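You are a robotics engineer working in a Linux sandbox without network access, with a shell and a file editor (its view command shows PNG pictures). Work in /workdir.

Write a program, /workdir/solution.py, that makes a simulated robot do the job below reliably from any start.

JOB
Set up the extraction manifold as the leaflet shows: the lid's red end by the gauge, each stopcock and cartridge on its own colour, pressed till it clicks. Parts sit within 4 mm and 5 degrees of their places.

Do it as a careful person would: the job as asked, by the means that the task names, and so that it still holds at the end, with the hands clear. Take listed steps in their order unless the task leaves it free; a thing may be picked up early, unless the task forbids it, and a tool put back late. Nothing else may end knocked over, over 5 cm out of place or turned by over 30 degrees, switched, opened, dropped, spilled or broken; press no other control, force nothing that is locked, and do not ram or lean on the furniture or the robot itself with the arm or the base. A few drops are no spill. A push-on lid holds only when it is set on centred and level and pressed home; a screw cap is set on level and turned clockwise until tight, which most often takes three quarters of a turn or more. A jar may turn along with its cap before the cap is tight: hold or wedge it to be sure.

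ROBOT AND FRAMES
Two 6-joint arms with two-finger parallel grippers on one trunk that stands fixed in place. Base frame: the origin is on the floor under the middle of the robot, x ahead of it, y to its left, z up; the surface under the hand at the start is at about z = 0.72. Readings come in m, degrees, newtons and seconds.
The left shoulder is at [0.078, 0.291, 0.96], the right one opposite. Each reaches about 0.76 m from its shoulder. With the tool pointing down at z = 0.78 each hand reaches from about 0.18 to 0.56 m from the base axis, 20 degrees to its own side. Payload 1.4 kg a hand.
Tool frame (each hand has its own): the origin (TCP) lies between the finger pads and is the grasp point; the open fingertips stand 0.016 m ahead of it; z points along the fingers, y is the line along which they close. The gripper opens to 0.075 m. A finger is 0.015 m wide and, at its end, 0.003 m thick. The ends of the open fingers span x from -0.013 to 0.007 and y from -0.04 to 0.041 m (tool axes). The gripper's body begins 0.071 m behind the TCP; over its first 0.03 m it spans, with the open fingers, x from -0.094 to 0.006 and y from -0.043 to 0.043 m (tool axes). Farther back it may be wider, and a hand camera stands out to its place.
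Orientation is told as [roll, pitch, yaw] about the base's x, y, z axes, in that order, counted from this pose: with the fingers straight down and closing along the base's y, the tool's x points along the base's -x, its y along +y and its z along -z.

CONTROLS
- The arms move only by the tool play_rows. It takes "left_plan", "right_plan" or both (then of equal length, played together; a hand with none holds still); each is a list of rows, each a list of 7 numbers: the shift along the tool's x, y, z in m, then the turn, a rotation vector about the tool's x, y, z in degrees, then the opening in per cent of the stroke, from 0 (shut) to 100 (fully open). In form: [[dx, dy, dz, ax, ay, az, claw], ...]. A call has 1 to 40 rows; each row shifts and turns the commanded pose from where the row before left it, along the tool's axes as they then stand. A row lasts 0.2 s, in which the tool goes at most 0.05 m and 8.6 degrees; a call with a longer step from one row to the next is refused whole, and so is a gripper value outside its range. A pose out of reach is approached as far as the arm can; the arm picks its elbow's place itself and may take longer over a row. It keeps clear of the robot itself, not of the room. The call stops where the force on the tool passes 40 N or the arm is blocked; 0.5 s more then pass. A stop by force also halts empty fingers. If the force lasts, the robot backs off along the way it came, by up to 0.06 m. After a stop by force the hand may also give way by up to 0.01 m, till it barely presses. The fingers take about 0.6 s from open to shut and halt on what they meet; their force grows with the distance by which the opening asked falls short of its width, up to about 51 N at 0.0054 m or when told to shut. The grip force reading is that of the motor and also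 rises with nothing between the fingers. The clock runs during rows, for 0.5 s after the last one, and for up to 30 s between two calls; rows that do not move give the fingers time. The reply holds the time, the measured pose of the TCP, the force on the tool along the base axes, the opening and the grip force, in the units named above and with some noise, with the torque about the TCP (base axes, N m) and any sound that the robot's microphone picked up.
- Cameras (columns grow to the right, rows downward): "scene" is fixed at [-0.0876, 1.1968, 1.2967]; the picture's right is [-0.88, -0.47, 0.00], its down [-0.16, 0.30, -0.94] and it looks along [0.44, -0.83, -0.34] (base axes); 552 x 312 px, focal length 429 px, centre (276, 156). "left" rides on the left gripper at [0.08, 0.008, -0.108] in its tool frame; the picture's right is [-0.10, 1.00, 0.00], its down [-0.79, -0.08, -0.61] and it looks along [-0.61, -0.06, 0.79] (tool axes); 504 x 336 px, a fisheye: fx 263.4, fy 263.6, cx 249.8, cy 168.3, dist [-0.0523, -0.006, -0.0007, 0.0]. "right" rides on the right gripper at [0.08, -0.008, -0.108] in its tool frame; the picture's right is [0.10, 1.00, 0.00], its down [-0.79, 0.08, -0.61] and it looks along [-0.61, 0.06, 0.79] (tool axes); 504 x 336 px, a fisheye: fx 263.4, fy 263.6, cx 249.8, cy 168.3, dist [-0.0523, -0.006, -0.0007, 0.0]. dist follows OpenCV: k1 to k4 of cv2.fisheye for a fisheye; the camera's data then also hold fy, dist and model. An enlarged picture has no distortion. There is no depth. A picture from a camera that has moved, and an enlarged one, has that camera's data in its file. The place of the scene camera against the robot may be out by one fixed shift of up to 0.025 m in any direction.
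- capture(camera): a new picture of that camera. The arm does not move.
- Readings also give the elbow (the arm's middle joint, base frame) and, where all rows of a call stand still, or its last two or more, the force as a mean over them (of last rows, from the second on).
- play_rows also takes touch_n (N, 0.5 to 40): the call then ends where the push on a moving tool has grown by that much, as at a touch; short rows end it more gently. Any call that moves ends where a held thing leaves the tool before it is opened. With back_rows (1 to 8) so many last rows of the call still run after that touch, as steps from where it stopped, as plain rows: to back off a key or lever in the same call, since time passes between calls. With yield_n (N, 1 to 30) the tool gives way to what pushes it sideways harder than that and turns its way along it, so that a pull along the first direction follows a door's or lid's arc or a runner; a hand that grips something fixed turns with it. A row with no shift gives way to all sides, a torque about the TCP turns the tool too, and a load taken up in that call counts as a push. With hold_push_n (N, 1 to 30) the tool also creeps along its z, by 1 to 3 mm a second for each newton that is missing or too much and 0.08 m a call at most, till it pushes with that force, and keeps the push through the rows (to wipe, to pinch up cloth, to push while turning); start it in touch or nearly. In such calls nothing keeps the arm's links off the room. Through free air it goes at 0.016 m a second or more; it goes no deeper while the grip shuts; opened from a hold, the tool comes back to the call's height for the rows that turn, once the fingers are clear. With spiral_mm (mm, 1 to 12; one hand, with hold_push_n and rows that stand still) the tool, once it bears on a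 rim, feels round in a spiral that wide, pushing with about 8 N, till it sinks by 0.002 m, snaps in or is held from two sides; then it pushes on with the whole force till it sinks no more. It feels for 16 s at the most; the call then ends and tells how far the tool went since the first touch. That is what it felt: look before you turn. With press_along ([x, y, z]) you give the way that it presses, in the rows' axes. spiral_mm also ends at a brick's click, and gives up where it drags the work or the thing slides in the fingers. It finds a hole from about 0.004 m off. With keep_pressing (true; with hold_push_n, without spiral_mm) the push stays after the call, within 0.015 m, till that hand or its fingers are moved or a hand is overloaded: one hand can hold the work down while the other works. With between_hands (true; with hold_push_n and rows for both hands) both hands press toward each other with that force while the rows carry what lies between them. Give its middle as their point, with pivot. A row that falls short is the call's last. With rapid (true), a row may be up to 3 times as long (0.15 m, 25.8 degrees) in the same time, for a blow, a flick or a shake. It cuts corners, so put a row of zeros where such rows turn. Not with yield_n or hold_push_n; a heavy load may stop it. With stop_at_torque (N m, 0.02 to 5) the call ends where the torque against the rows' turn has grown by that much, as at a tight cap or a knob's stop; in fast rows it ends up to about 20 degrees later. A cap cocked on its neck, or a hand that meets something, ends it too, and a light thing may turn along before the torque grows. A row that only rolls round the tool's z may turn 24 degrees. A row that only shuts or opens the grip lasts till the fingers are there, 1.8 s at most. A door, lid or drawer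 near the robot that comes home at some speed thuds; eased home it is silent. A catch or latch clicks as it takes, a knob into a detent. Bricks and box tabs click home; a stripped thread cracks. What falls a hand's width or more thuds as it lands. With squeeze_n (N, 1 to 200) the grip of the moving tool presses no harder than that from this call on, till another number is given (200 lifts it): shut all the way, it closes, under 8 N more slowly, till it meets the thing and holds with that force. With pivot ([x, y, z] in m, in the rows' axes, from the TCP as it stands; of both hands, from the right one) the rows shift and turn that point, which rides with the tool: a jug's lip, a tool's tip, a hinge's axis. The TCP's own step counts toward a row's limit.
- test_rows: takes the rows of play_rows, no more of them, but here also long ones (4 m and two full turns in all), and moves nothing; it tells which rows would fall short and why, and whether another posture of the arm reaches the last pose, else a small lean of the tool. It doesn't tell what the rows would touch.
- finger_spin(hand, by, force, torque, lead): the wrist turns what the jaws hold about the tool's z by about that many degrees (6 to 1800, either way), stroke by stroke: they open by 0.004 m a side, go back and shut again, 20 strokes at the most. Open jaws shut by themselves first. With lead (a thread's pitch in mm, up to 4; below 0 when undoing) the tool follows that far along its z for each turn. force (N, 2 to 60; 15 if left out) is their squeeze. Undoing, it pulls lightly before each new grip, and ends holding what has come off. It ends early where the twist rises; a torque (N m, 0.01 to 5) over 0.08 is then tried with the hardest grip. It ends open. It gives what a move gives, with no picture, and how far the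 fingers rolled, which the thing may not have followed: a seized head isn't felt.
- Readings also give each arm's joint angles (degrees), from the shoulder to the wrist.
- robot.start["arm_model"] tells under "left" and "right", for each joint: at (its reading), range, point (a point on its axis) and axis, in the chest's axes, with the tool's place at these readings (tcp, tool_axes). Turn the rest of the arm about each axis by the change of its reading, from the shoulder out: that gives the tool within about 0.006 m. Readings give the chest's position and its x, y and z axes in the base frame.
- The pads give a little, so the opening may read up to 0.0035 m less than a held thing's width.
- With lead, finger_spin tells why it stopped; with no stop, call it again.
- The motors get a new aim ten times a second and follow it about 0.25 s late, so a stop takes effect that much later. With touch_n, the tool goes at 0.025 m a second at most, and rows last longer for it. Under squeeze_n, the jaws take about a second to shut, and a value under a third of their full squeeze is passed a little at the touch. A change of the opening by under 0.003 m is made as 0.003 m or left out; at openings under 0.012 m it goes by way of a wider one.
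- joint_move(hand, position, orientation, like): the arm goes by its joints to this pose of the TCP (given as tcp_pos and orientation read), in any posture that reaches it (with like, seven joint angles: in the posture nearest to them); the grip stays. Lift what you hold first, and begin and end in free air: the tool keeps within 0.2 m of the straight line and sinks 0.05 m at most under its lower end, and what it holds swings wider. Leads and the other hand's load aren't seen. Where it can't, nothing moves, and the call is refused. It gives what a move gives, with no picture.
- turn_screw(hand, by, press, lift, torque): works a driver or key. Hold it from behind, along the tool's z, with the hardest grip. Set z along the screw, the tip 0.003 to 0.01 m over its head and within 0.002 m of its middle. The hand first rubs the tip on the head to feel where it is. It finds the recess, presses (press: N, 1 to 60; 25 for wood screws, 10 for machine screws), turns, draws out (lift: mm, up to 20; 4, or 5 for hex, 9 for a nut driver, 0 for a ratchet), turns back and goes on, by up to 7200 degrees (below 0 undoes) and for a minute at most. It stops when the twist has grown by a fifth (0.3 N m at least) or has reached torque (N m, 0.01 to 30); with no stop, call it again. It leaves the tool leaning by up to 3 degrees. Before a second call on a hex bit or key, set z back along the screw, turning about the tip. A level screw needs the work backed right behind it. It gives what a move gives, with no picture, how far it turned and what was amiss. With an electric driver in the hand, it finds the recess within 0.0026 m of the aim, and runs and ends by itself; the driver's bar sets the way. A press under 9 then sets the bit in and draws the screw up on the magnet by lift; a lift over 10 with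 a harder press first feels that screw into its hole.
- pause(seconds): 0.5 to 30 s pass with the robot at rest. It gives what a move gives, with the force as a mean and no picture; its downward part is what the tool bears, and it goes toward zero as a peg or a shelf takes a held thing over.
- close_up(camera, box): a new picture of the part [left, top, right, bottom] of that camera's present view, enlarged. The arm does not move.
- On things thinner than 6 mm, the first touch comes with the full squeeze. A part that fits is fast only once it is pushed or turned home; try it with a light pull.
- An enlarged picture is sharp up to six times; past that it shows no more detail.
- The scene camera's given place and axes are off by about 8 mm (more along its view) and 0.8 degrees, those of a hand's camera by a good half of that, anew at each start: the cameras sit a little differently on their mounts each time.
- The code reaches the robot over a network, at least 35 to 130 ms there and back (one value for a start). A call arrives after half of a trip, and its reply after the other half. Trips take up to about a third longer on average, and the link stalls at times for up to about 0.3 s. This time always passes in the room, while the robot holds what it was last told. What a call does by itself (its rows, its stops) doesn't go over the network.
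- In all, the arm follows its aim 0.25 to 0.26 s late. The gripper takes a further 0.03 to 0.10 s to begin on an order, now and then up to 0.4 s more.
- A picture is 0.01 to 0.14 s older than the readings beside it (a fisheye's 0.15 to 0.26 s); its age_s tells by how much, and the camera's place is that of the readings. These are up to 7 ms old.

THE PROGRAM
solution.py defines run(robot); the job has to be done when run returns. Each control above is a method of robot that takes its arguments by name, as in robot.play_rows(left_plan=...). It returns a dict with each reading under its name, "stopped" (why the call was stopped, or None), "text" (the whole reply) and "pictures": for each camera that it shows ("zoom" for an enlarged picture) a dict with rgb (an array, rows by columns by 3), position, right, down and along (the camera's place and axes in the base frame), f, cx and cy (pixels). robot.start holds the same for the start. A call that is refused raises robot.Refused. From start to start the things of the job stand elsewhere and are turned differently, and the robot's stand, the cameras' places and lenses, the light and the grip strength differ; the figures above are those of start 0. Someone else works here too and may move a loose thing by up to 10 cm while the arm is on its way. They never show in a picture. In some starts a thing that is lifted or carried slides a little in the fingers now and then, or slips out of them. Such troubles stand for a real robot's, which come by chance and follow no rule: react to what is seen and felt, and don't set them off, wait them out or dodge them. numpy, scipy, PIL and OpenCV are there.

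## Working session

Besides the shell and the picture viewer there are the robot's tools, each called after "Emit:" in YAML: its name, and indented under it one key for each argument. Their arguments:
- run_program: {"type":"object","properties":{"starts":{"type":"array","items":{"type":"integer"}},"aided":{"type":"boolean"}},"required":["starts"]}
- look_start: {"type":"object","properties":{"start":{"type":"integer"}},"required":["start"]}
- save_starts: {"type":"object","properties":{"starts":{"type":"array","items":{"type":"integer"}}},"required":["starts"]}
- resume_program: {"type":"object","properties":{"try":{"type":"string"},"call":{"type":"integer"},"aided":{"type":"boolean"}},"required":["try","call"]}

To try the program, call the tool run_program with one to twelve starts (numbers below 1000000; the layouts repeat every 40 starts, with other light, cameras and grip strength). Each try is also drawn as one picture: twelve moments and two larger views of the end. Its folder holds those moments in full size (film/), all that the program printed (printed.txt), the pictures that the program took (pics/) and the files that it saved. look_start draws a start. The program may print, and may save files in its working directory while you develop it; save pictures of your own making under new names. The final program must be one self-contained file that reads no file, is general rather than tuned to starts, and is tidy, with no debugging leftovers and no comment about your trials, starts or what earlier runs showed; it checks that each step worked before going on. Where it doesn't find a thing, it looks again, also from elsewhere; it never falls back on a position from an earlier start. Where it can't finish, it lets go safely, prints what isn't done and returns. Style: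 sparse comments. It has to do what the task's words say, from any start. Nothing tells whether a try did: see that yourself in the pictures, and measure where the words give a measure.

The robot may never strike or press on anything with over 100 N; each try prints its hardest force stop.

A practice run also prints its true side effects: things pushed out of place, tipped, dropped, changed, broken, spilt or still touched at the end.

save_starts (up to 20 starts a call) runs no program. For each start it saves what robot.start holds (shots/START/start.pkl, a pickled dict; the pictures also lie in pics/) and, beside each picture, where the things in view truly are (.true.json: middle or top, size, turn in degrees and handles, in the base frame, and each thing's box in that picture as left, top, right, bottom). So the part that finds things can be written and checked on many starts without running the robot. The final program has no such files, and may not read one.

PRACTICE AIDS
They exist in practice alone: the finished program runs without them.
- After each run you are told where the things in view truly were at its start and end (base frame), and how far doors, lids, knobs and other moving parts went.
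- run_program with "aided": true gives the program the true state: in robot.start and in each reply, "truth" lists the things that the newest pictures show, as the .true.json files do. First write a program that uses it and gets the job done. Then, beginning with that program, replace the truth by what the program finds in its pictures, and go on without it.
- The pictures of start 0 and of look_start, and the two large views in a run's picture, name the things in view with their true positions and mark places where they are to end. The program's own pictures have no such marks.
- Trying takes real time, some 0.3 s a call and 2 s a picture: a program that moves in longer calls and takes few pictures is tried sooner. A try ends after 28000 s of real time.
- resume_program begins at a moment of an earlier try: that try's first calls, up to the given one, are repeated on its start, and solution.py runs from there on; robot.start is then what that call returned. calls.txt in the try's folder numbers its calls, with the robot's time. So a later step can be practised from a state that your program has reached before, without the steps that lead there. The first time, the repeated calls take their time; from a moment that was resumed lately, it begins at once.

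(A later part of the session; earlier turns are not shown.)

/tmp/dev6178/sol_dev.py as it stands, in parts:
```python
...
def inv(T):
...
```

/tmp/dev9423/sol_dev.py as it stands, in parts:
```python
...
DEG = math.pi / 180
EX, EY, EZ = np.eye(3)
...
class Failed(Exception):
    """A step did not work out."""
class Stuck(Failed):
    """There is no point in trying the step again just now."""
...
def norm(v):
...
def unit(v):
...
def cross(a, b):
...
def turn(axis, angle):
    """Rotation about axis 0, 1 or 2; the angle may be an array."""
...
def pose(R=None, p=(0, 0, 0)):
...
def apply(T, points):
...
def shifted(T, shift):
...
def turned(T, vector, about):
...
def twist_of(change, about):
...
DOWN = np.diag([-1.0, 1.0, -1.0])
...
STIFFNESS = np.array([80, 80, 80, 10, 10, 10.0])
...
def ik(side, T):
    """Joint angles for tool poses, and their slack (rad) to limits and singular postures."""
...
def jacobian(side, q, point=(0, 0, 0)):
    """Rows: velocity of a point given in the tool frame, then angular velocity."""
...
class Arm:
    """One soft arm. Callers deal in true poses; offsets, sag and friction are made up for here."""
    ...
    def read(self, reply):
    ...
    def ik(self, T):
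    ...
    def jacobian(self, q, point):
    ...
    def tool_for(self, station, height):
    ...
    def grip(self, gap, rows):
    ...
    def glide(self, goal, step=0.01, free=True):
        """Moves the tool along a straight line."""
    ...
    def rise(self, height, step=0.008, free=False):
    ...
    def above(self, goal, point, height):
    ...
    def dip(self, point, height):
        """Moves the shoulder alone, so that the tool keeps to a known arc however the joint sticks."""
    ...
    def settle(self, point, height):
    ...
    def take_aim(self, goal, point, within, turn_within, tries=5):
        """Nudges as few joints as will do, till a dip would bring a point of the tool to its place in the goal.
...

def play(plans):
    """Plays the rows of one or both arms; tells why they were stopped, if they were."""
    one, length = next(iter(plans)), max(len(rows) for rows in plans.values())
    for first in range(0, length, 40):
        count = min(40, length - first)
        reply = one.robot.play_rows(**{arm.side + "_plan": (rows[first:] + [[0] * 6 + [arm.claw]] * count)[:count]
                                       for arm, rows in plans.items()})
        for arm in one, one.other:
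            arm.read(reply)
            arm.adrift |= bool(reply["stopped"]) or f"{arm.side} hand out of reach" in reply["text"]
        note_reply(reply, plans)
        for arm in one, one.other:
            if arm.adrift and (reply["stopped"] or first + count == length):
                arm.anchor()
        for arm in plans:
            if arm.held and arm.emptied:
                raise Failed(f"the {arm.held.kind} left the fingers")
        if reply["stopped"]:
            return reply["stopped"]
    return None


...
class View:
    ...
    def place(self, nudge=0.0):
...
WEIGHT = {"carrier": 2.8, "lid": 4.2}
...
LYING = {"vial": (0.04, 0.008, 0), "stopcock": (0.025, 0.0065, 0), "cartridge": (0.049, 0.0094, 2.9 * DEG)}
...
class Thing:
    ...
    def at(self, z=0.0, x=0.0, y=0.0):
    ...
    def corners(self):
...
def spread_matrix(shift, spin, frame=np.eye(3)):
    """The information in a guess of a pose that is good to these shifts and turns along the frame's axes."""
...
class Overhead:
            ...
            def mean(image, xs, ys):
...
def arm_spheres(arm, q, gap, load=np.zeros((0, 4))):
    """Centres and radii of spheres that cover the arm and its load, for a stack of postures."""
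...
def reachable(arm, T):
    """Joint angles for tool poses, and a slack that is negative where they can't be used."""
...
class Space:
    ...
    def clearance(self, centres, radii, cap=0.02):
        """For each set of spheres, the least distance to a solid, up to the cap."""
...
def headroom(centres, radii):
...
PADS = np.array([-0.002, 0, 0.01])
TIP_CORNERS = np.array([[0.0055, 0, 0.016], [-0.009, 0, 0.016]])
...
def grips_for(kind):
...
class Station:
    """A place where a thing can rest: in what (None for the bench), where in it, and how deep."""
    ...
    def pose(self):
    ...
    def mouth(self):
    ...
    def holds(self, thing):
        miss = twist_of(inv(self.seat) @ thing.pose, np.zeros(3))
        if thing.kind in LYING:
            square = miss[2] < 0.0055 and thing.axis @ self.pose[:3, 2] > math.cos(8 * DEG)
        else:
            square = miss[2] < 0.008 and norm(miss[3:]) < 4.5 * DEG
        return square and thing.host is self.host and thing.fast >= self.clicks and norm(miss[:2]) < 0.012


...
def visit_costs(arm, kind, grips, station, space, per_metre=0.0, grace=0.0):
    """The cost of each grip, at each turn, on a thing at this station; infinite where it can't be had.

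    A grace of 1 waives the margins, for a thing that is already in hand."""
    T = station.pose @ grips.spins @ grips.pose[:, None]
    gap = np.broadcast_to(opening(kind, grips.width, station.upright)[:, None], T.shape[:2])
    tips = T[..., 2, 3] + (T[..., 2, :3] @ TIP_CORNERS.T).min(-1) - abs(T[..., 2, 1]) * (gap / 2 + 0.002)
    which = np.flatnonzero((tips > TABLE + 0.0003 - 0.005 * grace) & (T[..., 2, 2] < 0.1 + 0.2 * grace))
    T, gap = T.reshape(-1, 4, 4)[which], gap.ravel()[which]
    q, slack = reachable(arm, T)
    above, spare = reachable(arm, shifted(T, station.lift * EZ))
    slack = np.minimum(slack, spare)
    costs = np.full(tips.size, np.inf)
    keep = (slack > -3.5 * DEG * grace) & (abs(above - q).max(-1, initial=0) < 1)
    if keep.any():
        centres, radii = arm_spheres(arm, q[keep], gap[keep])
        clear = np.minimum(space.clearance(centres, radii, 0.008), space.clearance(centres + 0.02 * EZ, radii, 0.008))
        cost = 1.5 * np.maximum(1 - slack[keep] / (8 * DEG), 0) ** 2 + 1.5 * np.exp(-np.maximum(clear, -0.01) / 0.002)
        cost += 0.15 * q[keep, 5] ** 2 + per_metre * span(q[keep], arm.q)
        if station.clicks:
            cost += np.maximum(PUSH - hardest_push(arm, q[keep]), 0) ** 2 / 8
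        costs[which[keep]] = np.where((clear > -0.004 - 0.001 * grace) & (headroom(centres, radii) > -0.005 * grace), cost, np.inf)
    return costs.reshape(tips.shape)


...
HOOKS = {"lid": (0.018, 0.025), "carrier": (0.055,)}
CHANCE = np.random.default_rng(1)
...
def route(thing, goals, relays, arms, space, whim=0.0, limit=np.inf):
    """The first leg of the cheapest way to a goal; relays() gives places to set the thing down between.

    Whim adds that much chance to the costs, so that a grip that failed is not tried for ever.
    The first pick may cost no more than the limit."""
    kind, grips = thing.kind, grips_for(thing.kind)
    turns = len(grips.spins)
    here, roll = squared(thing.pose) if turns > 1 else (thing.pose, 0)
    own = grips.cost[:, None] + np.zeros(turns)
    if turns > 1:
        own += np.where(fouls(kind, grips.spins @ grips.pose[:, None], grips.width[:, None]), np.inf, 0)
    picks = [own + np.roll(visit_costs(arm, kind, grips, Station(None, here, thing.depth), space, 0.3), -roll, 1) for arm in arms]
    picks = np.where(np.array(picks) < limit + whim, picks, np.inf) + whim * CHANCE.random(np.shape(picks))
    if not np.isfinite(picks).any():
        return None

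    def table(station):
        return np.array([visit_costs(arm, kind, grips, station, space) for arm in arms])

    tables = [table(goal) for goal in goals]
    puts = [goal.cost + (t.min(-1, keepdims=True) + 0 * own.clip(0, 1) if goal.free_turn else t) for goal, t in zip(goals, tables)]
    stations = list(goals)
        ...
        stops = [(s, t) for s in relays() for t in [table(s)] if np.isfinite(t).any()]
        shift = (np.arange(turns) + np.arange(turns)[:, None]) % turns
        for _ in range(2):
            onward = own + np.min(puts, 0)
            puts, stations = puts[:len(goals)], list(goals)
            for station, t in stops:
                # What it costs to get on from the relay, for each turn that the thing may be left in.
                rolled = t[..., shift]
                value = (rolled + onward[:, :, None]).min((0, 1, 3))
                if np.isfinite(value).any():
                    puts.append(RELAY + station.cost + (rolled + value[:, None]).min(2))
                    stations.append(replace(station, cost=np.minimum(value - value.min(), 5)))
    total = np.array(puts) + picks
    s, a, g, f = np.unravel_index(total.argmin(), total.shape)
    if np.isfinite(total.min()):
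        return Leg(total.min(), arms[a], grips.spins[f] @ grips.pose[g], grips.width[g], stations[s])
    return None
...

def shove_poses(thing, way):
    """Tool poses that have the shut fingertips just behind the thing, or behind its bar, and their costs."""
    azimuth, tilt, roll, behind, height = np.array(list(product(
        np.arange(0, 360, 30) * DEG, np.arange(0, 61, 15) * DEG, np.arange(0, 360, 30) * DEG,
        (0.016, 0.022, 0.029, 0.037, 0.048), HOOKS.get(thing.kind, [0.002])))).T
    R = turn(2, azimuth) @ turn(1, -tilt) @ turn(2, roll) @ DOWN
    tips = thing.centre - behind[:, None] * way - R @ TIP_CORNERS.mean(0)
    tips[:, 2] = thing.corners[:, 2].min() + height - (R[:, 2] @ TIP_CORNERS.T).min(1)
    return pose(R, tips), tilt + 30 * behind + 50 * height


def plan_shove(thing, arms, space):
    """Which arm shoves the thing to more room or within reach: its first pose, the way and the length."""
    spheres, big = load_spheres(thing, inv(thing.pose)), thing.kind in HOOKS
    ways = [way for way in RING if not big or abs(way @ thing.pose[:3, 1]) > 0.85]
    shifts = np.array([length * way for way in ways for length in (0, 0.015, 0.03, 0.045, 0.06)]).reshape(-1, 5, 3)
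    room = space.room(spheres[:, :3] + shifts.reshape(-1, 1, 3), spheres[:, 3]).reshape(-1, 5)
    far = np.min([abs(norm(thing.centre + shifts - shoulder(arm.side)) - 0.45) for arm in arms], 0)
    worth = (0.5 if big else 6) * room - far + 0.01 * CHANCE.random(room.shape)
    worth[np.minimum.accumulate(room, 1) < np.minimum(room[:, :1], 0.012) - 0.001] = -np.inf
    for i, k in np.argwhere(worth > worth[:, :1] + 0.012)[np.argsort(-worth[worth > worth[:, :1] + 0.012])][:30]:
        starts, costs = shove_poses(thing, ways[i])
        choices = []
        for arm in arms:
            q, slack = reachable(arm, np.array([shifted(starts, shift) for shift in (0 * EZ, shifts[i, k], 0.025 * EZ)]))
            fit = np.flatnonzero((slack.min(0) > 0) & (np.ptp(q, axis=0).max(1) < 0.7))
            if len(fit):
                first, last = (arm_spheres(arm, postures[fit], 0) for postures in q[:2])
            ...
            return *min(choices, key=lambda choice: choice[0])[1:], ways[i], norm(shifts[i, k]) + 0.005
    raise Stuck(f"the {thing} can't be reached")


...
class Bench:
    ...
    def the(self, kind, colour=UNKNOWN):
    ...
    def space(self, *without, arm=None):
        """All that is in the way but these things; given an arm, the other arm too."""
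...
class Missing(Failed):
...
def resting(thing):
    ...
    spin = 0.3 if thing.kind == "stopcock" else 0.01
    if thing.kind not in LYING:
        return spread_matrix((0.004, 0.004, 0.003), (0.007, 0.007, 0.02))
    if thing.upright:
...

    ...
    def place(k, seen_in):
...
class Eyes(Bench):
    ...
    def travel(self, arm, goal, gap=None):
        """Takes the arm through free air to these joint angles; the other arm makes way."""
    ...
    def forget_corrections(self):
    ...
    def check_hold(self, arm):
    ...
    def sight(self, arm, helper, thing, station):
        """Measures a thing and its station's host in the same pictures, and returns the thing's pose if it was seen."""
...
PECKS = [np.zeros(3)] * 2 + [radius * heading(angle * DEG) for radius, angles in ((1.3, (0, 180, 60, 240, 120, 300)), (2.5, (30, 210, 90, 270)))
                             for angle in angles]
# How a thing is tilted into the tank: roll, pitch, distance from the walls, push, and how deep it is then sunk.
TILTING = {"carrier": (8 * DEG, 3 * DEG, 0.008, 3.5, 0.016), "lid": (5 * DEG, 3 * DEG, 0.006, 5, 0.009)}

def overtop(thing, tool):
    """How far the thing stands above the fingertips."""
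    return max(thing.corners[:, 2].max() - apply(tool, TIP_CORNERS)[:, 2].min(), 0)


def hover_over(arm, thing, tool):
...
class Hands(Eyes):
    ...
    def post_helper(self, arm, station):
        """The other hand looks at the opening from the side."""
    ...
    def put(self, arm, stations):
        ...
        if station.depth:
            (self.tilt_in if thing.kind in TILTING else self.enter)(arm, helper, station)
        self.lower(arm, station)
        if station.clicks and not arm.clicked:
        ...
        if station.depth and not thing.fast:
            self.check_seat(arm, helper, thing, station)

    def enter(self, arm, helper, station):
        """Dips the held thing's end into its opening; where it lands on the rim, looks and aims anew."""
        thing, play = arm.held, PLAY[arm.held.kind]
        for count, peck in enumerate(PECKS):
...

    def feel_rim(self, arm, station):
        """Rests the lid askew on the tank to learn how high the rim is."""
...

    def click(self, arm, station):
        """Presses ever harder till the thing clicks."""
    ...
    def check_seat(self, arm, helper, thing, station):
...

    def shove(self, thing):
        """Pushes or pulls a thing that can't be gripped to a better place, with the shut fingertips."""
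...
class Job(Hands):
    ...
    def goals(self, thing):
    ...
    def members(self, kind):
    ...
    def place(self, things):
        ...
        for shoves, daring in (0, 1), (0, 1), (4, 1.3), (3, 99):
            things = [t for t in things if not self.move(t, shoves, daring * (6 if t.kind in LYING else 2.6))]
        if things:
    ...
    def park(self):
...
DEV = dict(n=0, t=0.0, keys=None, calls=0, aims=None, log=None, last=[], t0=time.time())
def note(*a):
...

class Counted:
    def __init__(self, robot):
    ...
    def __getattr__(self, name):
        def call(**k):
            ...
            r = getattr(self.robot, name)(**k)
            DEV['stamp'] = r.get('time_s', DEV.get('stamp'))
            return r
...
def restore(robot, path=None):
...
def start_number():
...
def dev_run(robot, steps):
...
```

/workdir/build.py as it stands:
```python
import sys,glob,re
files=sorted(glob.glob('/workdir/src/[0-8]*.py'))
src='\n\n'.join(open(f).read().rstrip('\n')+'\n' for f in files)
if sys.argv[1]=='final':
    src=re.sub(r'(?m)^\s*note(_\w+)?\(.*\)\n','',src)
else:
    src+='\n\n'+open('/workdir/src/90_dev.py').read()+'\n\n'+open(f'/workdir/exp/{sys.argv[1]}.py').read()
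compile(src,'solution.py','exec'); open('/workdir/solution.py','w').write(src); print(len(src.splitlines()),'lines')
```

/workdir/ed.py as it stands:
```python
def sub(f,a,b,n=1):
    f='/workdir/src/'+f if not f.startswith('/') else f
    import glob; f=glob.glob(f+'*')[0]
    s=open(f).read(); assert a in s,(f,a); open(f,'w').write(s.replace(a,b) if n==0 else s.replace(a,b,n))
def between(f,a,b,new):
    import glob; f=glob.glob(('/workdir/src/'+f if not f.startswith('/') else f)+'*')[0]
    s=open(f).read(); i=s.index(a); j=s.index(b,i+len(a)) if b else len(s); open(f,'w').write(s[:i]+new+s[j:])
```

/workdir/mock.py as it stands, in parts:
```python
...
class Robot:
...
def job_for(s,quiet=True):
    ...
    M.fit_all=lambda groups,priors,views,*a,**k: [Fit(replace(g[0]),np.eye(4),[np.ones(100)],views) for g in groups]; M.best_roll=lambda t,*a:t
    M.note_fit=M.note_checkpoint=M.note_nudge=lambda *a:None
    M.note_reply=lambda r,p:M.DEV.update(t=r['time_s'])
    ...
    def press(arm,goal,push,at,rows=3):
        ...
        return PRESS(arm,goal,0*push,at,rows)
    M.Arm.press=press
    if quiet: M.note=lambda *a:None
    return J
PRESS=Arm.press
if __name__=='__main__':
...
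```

```bash
cd /workdir && cat > /tmp/e.py <<'E'
from ed import *
between('64',"    picks = [own + np.roll(","    if not np.isfinite(picks).any():",'''
    def afford(costs):
        return np.where(costs < limit + whim, costs, np.inf)

    picks = np.array([visit_costs(arm, kind, grips, Station(None, here, thing.depth), space, 0.3) for arm in arms])
    picks = own + np.roll(afford(picks), -roll, 2) + whim * CHANCE.random(picks.shape)
''')
sub('64',"value = (rolled + onward[:, :, None])","value = (afford(rolled) + onward[:, :, None])")
sub('64',"    The first pick may cost no more than the limit.","    No pick may cost more than the limit, the grip's own cost apart.")
sub('80',"daring * (6 if t.kind in LYING else 2.6)","daring * (5 if t.kind in LYING else 2.2)")
sub('62',"""        if station.clicks:
""","""        if station.host and kind in WEIGHT:
            cost += 3 * np.maximum(1 - (above[keep, 2] - 20 * DEG) / (35 * DEG), 0) ** 2
        if station.clicks:
""")
sub('62',"""        return square and thing.host is self.host and thing.fast >= self.clicks and norm(miss[:2]) < 0.012""",
"""        fast = thing.fast or not self.clicks and thing.kind != "lid"
        return square and fast and thing.host is self.host and norm(miss[:2]) < 0.012""")
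between('64',"def shove_poses(","def plan_shove(",'''def pusher(thing, spot, shift, heights, arms, space):
    """The arm that best pushes the thing at this spot, and its pose with the shut fingertips just behind it; or None."""
    azimuth, tilt, roll, behind, height = np.array(list(product(
        np.arange(0, 360, 30) * DEG, np.arange(0, 61, 15) * DEG, np.arange(0, 360, 30) * DEG,
        (0.016, 0.022, 0.029, 0.037, 0.048), heights))).T
    R = turn(2, azimuth) @ turn(1, -tilt) @ turn(2, roll) @ DOWN
    tips = spot - behind[:, None] * unit(shift) - R @ TIP_CORNERS.mean(0)
    tips[:, 2] = (thing.at()[2] if thing.kind in HOOKS else thing.corners[:, 2].min()) + height - (R[:, 2] @ TIP_CORNERS.T).min(1)
    starts, costs = pose(R, tips), tilt + 40 * behind + 50 * height + np.maximum(-R[:, :, 2] @ unit(shift), 0)
    least, chosen = np.inf, None
    for arm in arms:
        q, slack = reachable(arm, np.array([shifted(starts, step) for step in (0 * EZ, shift, 0.025 * EZ)]))
        fit = np.flatnonzero((slack.min(0) > 0) & (np.ptp(q, axis=0).max(1) < 0.7))
        if len(fit):
            first, last = (arm_spheres(arm, postures[fit], 0) for postures in q[:2])
            clear = np.minimum(np.minimum(space.clearance(*first), space.clearance(*last)), headroom(*first) + 0.004)
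            cost = costs[fit] + 2 * np.exp(-clear / 0.003) + 2 * np.exp(-slack.min(0)[fit] / (6 * DEG))
            cost[(clear < 0) | (Space([thing.hull]).clearance(*first) < 0.002)] = np.inf
            if cost.min() < least:
                least, chosen = cost.min(), (arm, starts[fit[cost.argmin()]])
    return chosen


''')
between('64',"        starts, costs = shove_poses(","    raise Stuck(f\"the {thing} can't be reached\")",'''        chosen = pusher(thing, thing.centre, shifts[i, k], HOOKS.get(thing.kind, [0.002]), arms, space)
        if chosen:
            return *chosen, ways[i], norm(shifts[i, k]) + 0.005
''')
sub('20','''

def play(plans):''','''
    def urge(self, goal, way, most):
        """Takes the fingertips along this way to the goal, pushing as hard as that takes; tells whether the most was enough."""
        give, push = (way @ self.jacobian(self.q, PADS)[:3]) ** 2 @ (1 / STIFFNESS), 0.0
        while push < most:
            self.press(goal, push * way, PADS, 4)
            short = (apply(goal, PADS) - apply(self.tool, PADS)) @ way
            note("urged", push, 1000 * short, 1000 * (apply(self.tool, PADS) - apply(goal, PADS))[2])
            if short < 0.002:
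                return True
            push += np.clip(short / give, 0.6, 2)
        return False


def play(plans):''')
sub('72','''    if thing.kind not in LYING:
        return spread_matrix((0.004''','''    if thing.kind == "lid" and thing.host and not thing.fast:
        return spread_matrix((0.005, 0.005, 0.005), (0.07, 0.03, 0.02), thing.pose[:3, :3])
    if thing.kind not in LYING:
        return spread_matrix((0.004''')
between('75',"# How a thing is tilted","\n\n\ndef overtop",'''# How the carrier is tilted into a corner of the tank: shift, roll and pitch, push.
TILTING = [((-0.008, -0.008, 0), (8, 3), (0, 0, -2)),
           ((0, -0.008, 0), (8, 3), (3.5, 0, -2)),
           ((0, -0.008, -0.005), (8, 0), (2.5, 0, -2)),
           ((0, 0, -0.005), (8, 0), (1.4, 3, -2)),
           ((0, 0, -0.016), (0, 0), (1, 1.4, -4))]''')
sub('75','''            (self.tilt_in if thing.kind in TILTING else self.enter)(arm, helper, station)
''','''            {"carrier": self.tilt_in, "lid": self.line_up}.get(thing.kind, self.enter)(arm, helper, station)
''')
sub('75','''            self.check_seat(arm, helper, thing, station)

''','''            self.check_seat(arm, helper, thing, station)
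        if station.depth and thing.kind == "lid":
            self.ease_home(thing, station)

''')
between('75',"    def feel_rim(","    def click(",'''    def line_up(self, arm, helper, station):
        arm.take_aim(arm.tool_for(station, station.depth), arm.tip, 0.0008, 0.5 * DEG)
        arm.dip(arm.tip, station.mouth[2] - 0.003)

    def tilt_in(self, arm, helper, station):
        """Sets one corner of the carrier into the tank, slides it against the walls there and levels it."""
        thing = arm.held

        def tool(corner, shift, tilt):
            frame, level = station.pose[:3, :3], arm.tool_for(station, station.depth)
            lean = frame @ (-corner[1] * tilt[0], corner[0] * tilt[1], 0) * DEG
            return shifted(turned(level, lean, station.mouth), frame @ (corner * shift))

        def ease(corner):
            slack = reachable(arm, np.array([tool(corner, shift, tilt) for shift, tilt, _ in TILTING]))[1]
            return min(slack.min(), 3 * DEG) + DEG * CHANCE.random()

        for count, corner in enumerate(sorted(np.array(list(product((1, -1), (1, -1), [1]))), key=ease)[:0:-1]):
            if count:
                arm.rise(station.mouth[2] + 0.016 - thing.at()[2], 0.005)
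                arm.glide(arm.tool_for(station, station.depth + 0.016), 0.005)
                self.sight(arm, helper, thing, station)
            first = tool(corner, *TILTING[0][:2])
            arm.glide(shifted(first, 0.02 * EZ), 0.005)
            arm.take_aim(first, arm.tip, 0.0015, 0.8 * DEG, 3)
            arm.dip(arm.tip, station.mouth[2] + 0.002)
            for shift, tilt, force in TILTING:
                arm.press(tool(corner, shift, tilt), station.pose[:3, :3] @ (corner * force), arm.tip, 4)
                note("tilting", corner[:2], *twist_of(inv(station.pose) @ shifted(thing.pose, -station.depth * EZ), np.zeros(3)).reshape(2, 3) * [[1000], [1 / DEG]])
            arm.press(arm.tool_for(station, station.depth - 0.03), -2 * EZ, arm.tip, 4)
            self.check_hold(arm)
            note("sunk", 1000 * (thing.corners[::2, 2] - station.mouth[2]))
            if thing.corners[::2, 2].max() < station.mouth[2] - 0.014:
                return
        raise Failed(f"the {thing} did not go in")

    def lower(self, arm, station):
        """Lowers the held thing till it rests, or to where it is to be let fall."""
        thing = arm.held
        for peck in PECKS[1:8]:
            lean = cross(peck, EZ) * 1.7 * DEG
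            goal = turned(arm.tool_for(station, 0), lean, station.pose[:3, 3] + 0.05 * EZ)
            if thing.at()[2] - station.pose[2, 3] > 0.004 and thing.kind != "lid":
                arm.glide(goal, 0.007, False)
            if station.clicks:
                return
            if not station.drop:
                arm.press(goal, -(3 + arm.weight) * EZ, arm.tip, 2)
            note("lowered", 1000 * (thing.at() - station.pose[:3, 3]))
            if thing.at()[2] - station.pose[2, 3] < (0.01 if station.drop else 0.005) or not station.depth or thing.kind == "lid":
                return
            arm.rise(0.009)
        raise Failed(f"the {thing} did not go right down")

''')
sub('75','''    def shove(self, thing):''','''    def ease_home(self, lid, station):
        """Pushes the lid along and across, toward its low side or the middle, till it has dropped in and goes no farther."""
        axis, stops = 0, 0
        for _ in range(7):
            miss = twist_of(inv(station.pose) @ lid.pose, np.zeros(3))
            high_side = miss[:2] + (-0.12 * miss[4], 0.1 * miss[3])
            way = -math.copysign(1, high_side[axis]) * station.pose[:3, axis]
            stopped = not self.nudge_lid(lid, station, way, abs(miss[axis]) + 0.007)
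            axis, stops = (1 - axis, stops + 1) if stopped else (axis, 0)
            if stops >= 2 and station.holds(replace(lid, fast=True)):
                lid.fast = True
                return
        raise Failed("the lid did not drop in")

    def nudge_lid(self, lid, station, way, length):
        """Tells whether the lid went all this way."""
        spot = lid.centre + 0.094 * lid.pose[:3, 0] * round(-way @ lid.pose[:3, 0]) - 0.004 * way
        chosen = pusher(lid, spot, 0.03 * way, [0.023], self.arms, self.space(lid))
        if not chosen:
            raise Failed("the lid can't be pushed home")
        arm, start = chosen[0], shifted(chosen[1], -0.003 * way)
        before = lid.centre
        self.forget_corrections()
        self.travel(arm, hover_over(arm, lid, start))
        arm.grip(0, 4)
        helper = self.post_helper(arm, station)
        self.check_seat(arm, helper, lid, station)
        note_lid("before", self, lid, station)
        start = shifted(start, lid.centre - before)
        height = apply(start, PADS)[2]
        arm.glide(shifted(start, 0.018 * EZ))
        arm.take_aim(start, PADS, 0.0015, 3 * DEG, 2)
        arm.dip(PADS, height)
        arm.settle(PADS, height)
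        steps = np.arange(0, 0.05, 0.001)
        touch = Space([lid.hull]).clearance(*arm_spheres(arm, arm.ik(shifted(start, steps[:, None] * way))[0], 0)) < 0
        note("push", arm.side, way @ station.pose[:3, :3], "tool z", start[:3, 2] @ station.pose[:3, :3], "x", start[:3, 0] @ station.pose[:3, :3], "gap", touch.argmax(), arm.q / DEG)
        went = arm.urge(shifted(start, (steps[touch.argmax()] + length) * way), way, 6)
        arm.glide(start, 0.005, False)
        arm.rise(0.03)
        self.check_seat(arm, helper, lid, station)
        note_lid(f"after {went}", self, lid, station)
        return went

    def shove(self, thing):''')
sub('90','''class Counted:''','''def note_lid(label, job, lid, station):
    miss = twist_of(inv(station.pose) @ lid.pose, np.zeros(3))
    T = {t['name']: t for t in DEV.get('truth', [])}
    a, b = next((t for n, t in T.items() if 'tank' in n), None), next((t for n, t in T.items() if 'lid' in n), None)
    true = ""
    if a and b:
        d = (np.array(b['centre']) - a['centre']) @ turn(2, a['yaw'] * DEG)
        true = f"TRUE {1000 * d} z{b['centre'][2]} yaw {b['yaw'] - a['yaw']} tilt {b['tilt']} tank {a['centre']} {a['yaw']}"
    note("LID", label, 1000 * miss[:3], miss[3:] / DEG, true)


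class Counted:''')
sub('90',"""            DEV['stamp'] =""","""            DEV['truth'] = list({t['name']: t for t in DEV.get('truth', []) + list(r.get('truth') or [])}.values())
            DEV['stamp'] =""")
E
PYTHONPATH=/workdir python3 /tmp/e.py && cat > exp/f.py <<'E'
def run(robot):
    DEV['limit'] = 620
    def steps(job):
        for kind in "carrier", "lid":
            job.place(job.members(kind))
        lid, plain = job.the("lid"), job.line_up
        for k in range(3):
            if DEV['t'] > 420:
                break
            off = np.r_[np.random.default_rng(start_number() * 7 + k).choice([-0.0025, 0.0025], 2), 0]
            note("OFFSET", off)
            job.line_up = lambda arm, helper, station: plain(arm, helper, replace(station, local=shifted(station.local, off)))
            lid.fast = False
            job.place([lid])
        job.park()
        print("DONE", round(DEV['t']))
    dev_run(robot, steps)
E
sed -i 's/M.note_fit=M.note_checkpoint=/M.note_lid=M.note_fit=M.note_checkpoint=/' mock.py
python3 - <<'E'
s=open('/workdir/mock.py').read()
s=s.replace("    M.Arm.press=press\n","    M.Arm.press=press\n    M.Arm.urge=lambda arm,goal,way,most: URGE(arm,goal,way,most) and False\n").replace("PRESS=Arm.press","PRESS=Arm.press; URGE=Arm.urge")
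open('/workdir/mock.py','w').write(s)
E
grep -n "truth" -r exp/*.py | head -3; python3 t51.py 0 6 8 9
```

```text
0 t967 pics162 cpu31  |c l1t20 |v l0t-0 |v l0t15 |v l0t15 |v l0t30 |v l0t30 |v l0t30 |l r6t50 l1t20 |rs r16t105 r4t70 |os r10t-180 r5t-50 l0t30 |ys r6t70 l1t15 |gs l1t30 |bs r6t70 l1t30 |ps r11t90 l3t62 |rc l2t-50 |oc r9t80 SEAT5 |yc l2t-30 |gc r6t70 SEAT6 |bc l3t-42 |pc l5t-42
6 t1031 pics176 cpu30  |c l4t-10 |v l0t30 |v l0t30 |v l0t30 |v l0t30 |v l0t15 |v l0t30 |l r7t40 l1t40 |rs l10t90 l2t45 |os l6t70 l1t30 |ys r10t-180 l5t70 l1t45 |gs r4t30 l0t30 |bs r4t15 l0t30 |ps r6t80 l0t30 |rc? |oc r6t-60 SEAT5 |yc l3t-42 |gc r6t70 SEAT6 |bc r8t80 SEAT6 |pc r9t-75 l1t62 |rc r6t-42
8 t935 pics161 cpu28  |c l10t40 SEAT5 |v l0t45 |v r0t45 |v r0t30 |v r0t45 |v r0t45 |v l0t30 |l? |l? |l? SHOVE65 r8t40 r2t40 |rs r10t90 r1t45 |os r7t80 r2t45 |ys r2t45 |gs? |bs r9t-180 l4t62 |ps r7t70 l2t30 |gs? |gs? SHOVE50 r8t80 r4t55 |rc r3t-30 |oc r3t-42 |yc r4t-60 |gc r4t70 |bc r9t90 SEAT6 |pc r6t70
9 t924 pics157 cpu23  |c l4t50 |v r0t30 |v r0t30 |v r0t30 |v r0t30 |v l0t30 |v r1t45 |l? |l? |l? SHOVE65 r5t50 |rs r7t70 l0t30 |os l6t90 l1t30 |ys r5t80 r0t30 |gs r8t90 r1t45 |bs r8t-105 r2t-50 |ps r0t15 |rc r4t-60 |oc r8t-60 |yc r4t62 |gc r3t-50 |bc r1t-30 |pc r5t80
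```

```bash
cd /workdir && cat > t91.py <<'E'
from dev import *
for s in 6,8,13,14,17:
    J=restore(None,sorted(glob.glob(f'runs/019_start{s}/cp_*.pkl'),key=lambda f:float(f.split('cp_')[1][:-4]))[0])
    for kind in 'carrier','lid':
        th=J.the(kind); G=grips_for(kind); lean=np.round(np.arcsin(G.pose[:,2,1])/DEG); L=[]
        for st in J.goals(th):
            for a in J.arms:
                c=visit_costs(a,kind,G,st,J.space(th))[:,0]; tot=c+G.cost+st.cost
                for g in np.argsort(tot)[:3]:
                    if np.isfinite(tot[g]):
                        T=st.pose@G.pose[g]; q=a.ik(shifted(T,st.lift*EZ))[0]/DEG
                        L.append((tot[g],f"{a.side[0]} d{st.drop*100:.0f} lean{lean[g]:.0f} tilt{math.degrees(math.atan2(abs(G.pose[g][0,2]),-G.pose[g][2,2])):.0f} x{G.pose[g][0,3]*1000:.0f} own{G.cost[g]:.1f} v{c[g]:.1f} q{q.round()}"))
        print(s,kind); [print('   ',f"{l[0]:.1f}",l[1]) for l in sorted(L)[:3]]
E
python3 t91.py
```

```text
6 carrier
    2.3 l d0 lean0 tilt40 x-28 own1.3 v0.9 q[ 11.  52.  45.  74.  51. -75.]
    2.3 l d0 lean0 tilt40 x28 own1.3 v0.9 q[ 11.  52.  45.  74.  51. -75.]
    3.0 l d1 lean0 tilt40 x-28 own1.3 v0.7 q[ 11.  52.  45.  74.  51. -75.]
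6 lid
    0.9 l d0 lean0 tilt20 x2 own0.3 v0.5 q[ 11.  54.  52.  70.  70. 103.]
    0.9 l d0 lean6 tilt20 x5 own0.6 v0.3 q[ 21.  52.  50.  65.  73. -68.]
    1.0 l d0 lean0 tilt40 x8 own0.7 v0.3 q[ 13.  52.  53.  63.  51. -72.]
8 carrier
    5.2 l d3 lean6 tilt55 x-30 own1.9 v0.3 q[ 22.  56.  47.  41.  44. -51.]
    5.2 l d3 lean6 tilt55 x30 own1.9 v0.3 q[ 22.  56.  47.  41.  44. -51.]
    5.5 l d2 lean6 tilt55 x-30 own1.9 v1.6 q[ 22.  56.  47.  41.  44. -51.]
8 lid
    1.9 l d0 lean6 tilt55 x10 own1.3 v0.7 q[ 24.  59.  50.  34.  46. -49.]
    2.0 l d0 lean6 tilt55 x30 own1.9 v0.1 q[ 22.  56.  54.  34.  45. -51.]
    2.1 l d0 lean6 tilt50 x30 own1.8 v0.3 q[ 24.  59.  47.  42.  49. -53.]
13 carrier
    4.6 r d2 lean-6 tilt50 x-30 own1.8 v0.8 q[ 22.  54.  50.  36.  58. -38.]
    4.6 r d2 lean-6 tilt50 x30 own1.8 v0.8 q[ 22.  54.  50.  36.  58. -38.]
    5.0 r d3 lean-6 tilt50 x-30 own1.8 v0.1 q[ 22.  54.  50.  36.  58. -38.]
13 lid
    1.3 r d0 lean-6 tilt50 x10 own1.2 v0.2 q[ 24.  59.  49.  31.  59. -37.]
    1.7 r d0 lean0 tilt55 x30 own1.6 v0.1 q[ 20.  55.  58.  25.  51. -34.]
    1.7 r d0 lean0 tilt50 x30 own1.5 v0.2 q[ 21.  59.  47.  36.  54. -36.]
14 carrier
    7.5 l d3 lean18 tilt31 x-7 own3.2 v1.3 q[ 17.  55.  41.  60.  65. -75.]
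    7.5 l d3 lean18 tilt31 x7 own3.2 v1.3 q[ 17.  55.  41.  60.  65. -75.]
    7.9 l d3 lean18 tilt31 x-27 own3.8 v1.0 q[ 15.  53.  43.  60.  64. -77.]
14 lid
    3.0 l d0 lean12 tilt51 x10 own2.1 v0.9 q[ 11.  61.  42.  58.  42. -79.]
    3.1 l d0 lean12 tilt56 x10 own2.2 v1.0 q[  9.  61.  44.  56.  37. -80.]
    3.4 l d0 lean-12 tilt31 x4 own1.7 v1.7 q[ 9. 64. 38. 64. 61. 96.]
17 carrier
    1.9 l d0 lean0 tilt40 x-28 own1.3 v0.6 q[ 15.  50.  51.  63.  53. -61.]
    1.9 l d0 lean0 tilt40 x28 own1.3 v0.6 q[ 15.  50.  51.  63.  53. -61.]
    2.7 l d1 lean0 tilt40 x-28 own1.3 v0.4 q[ 15.  50.  51.  63.  53. -61.]
17 lid
    0.9 l d0 lean0 tilt40 x-8 own0.7 v0.2 q[ 17.  51.  56.  54.  54. -59.]
    1.0 l d0 lean6 tilt30 x-7 own0.8 v0.2 q[ 21.  50.  56.  55.  66. -59.]
    1.1 l d0 lean0 tilt50 x-10 own0.9 v0.2 q[ 14.  47.  68.  42.  44. -58.]
```

```bash
cd /workdir && python3 build.py f
```

```text
2909 lines
```

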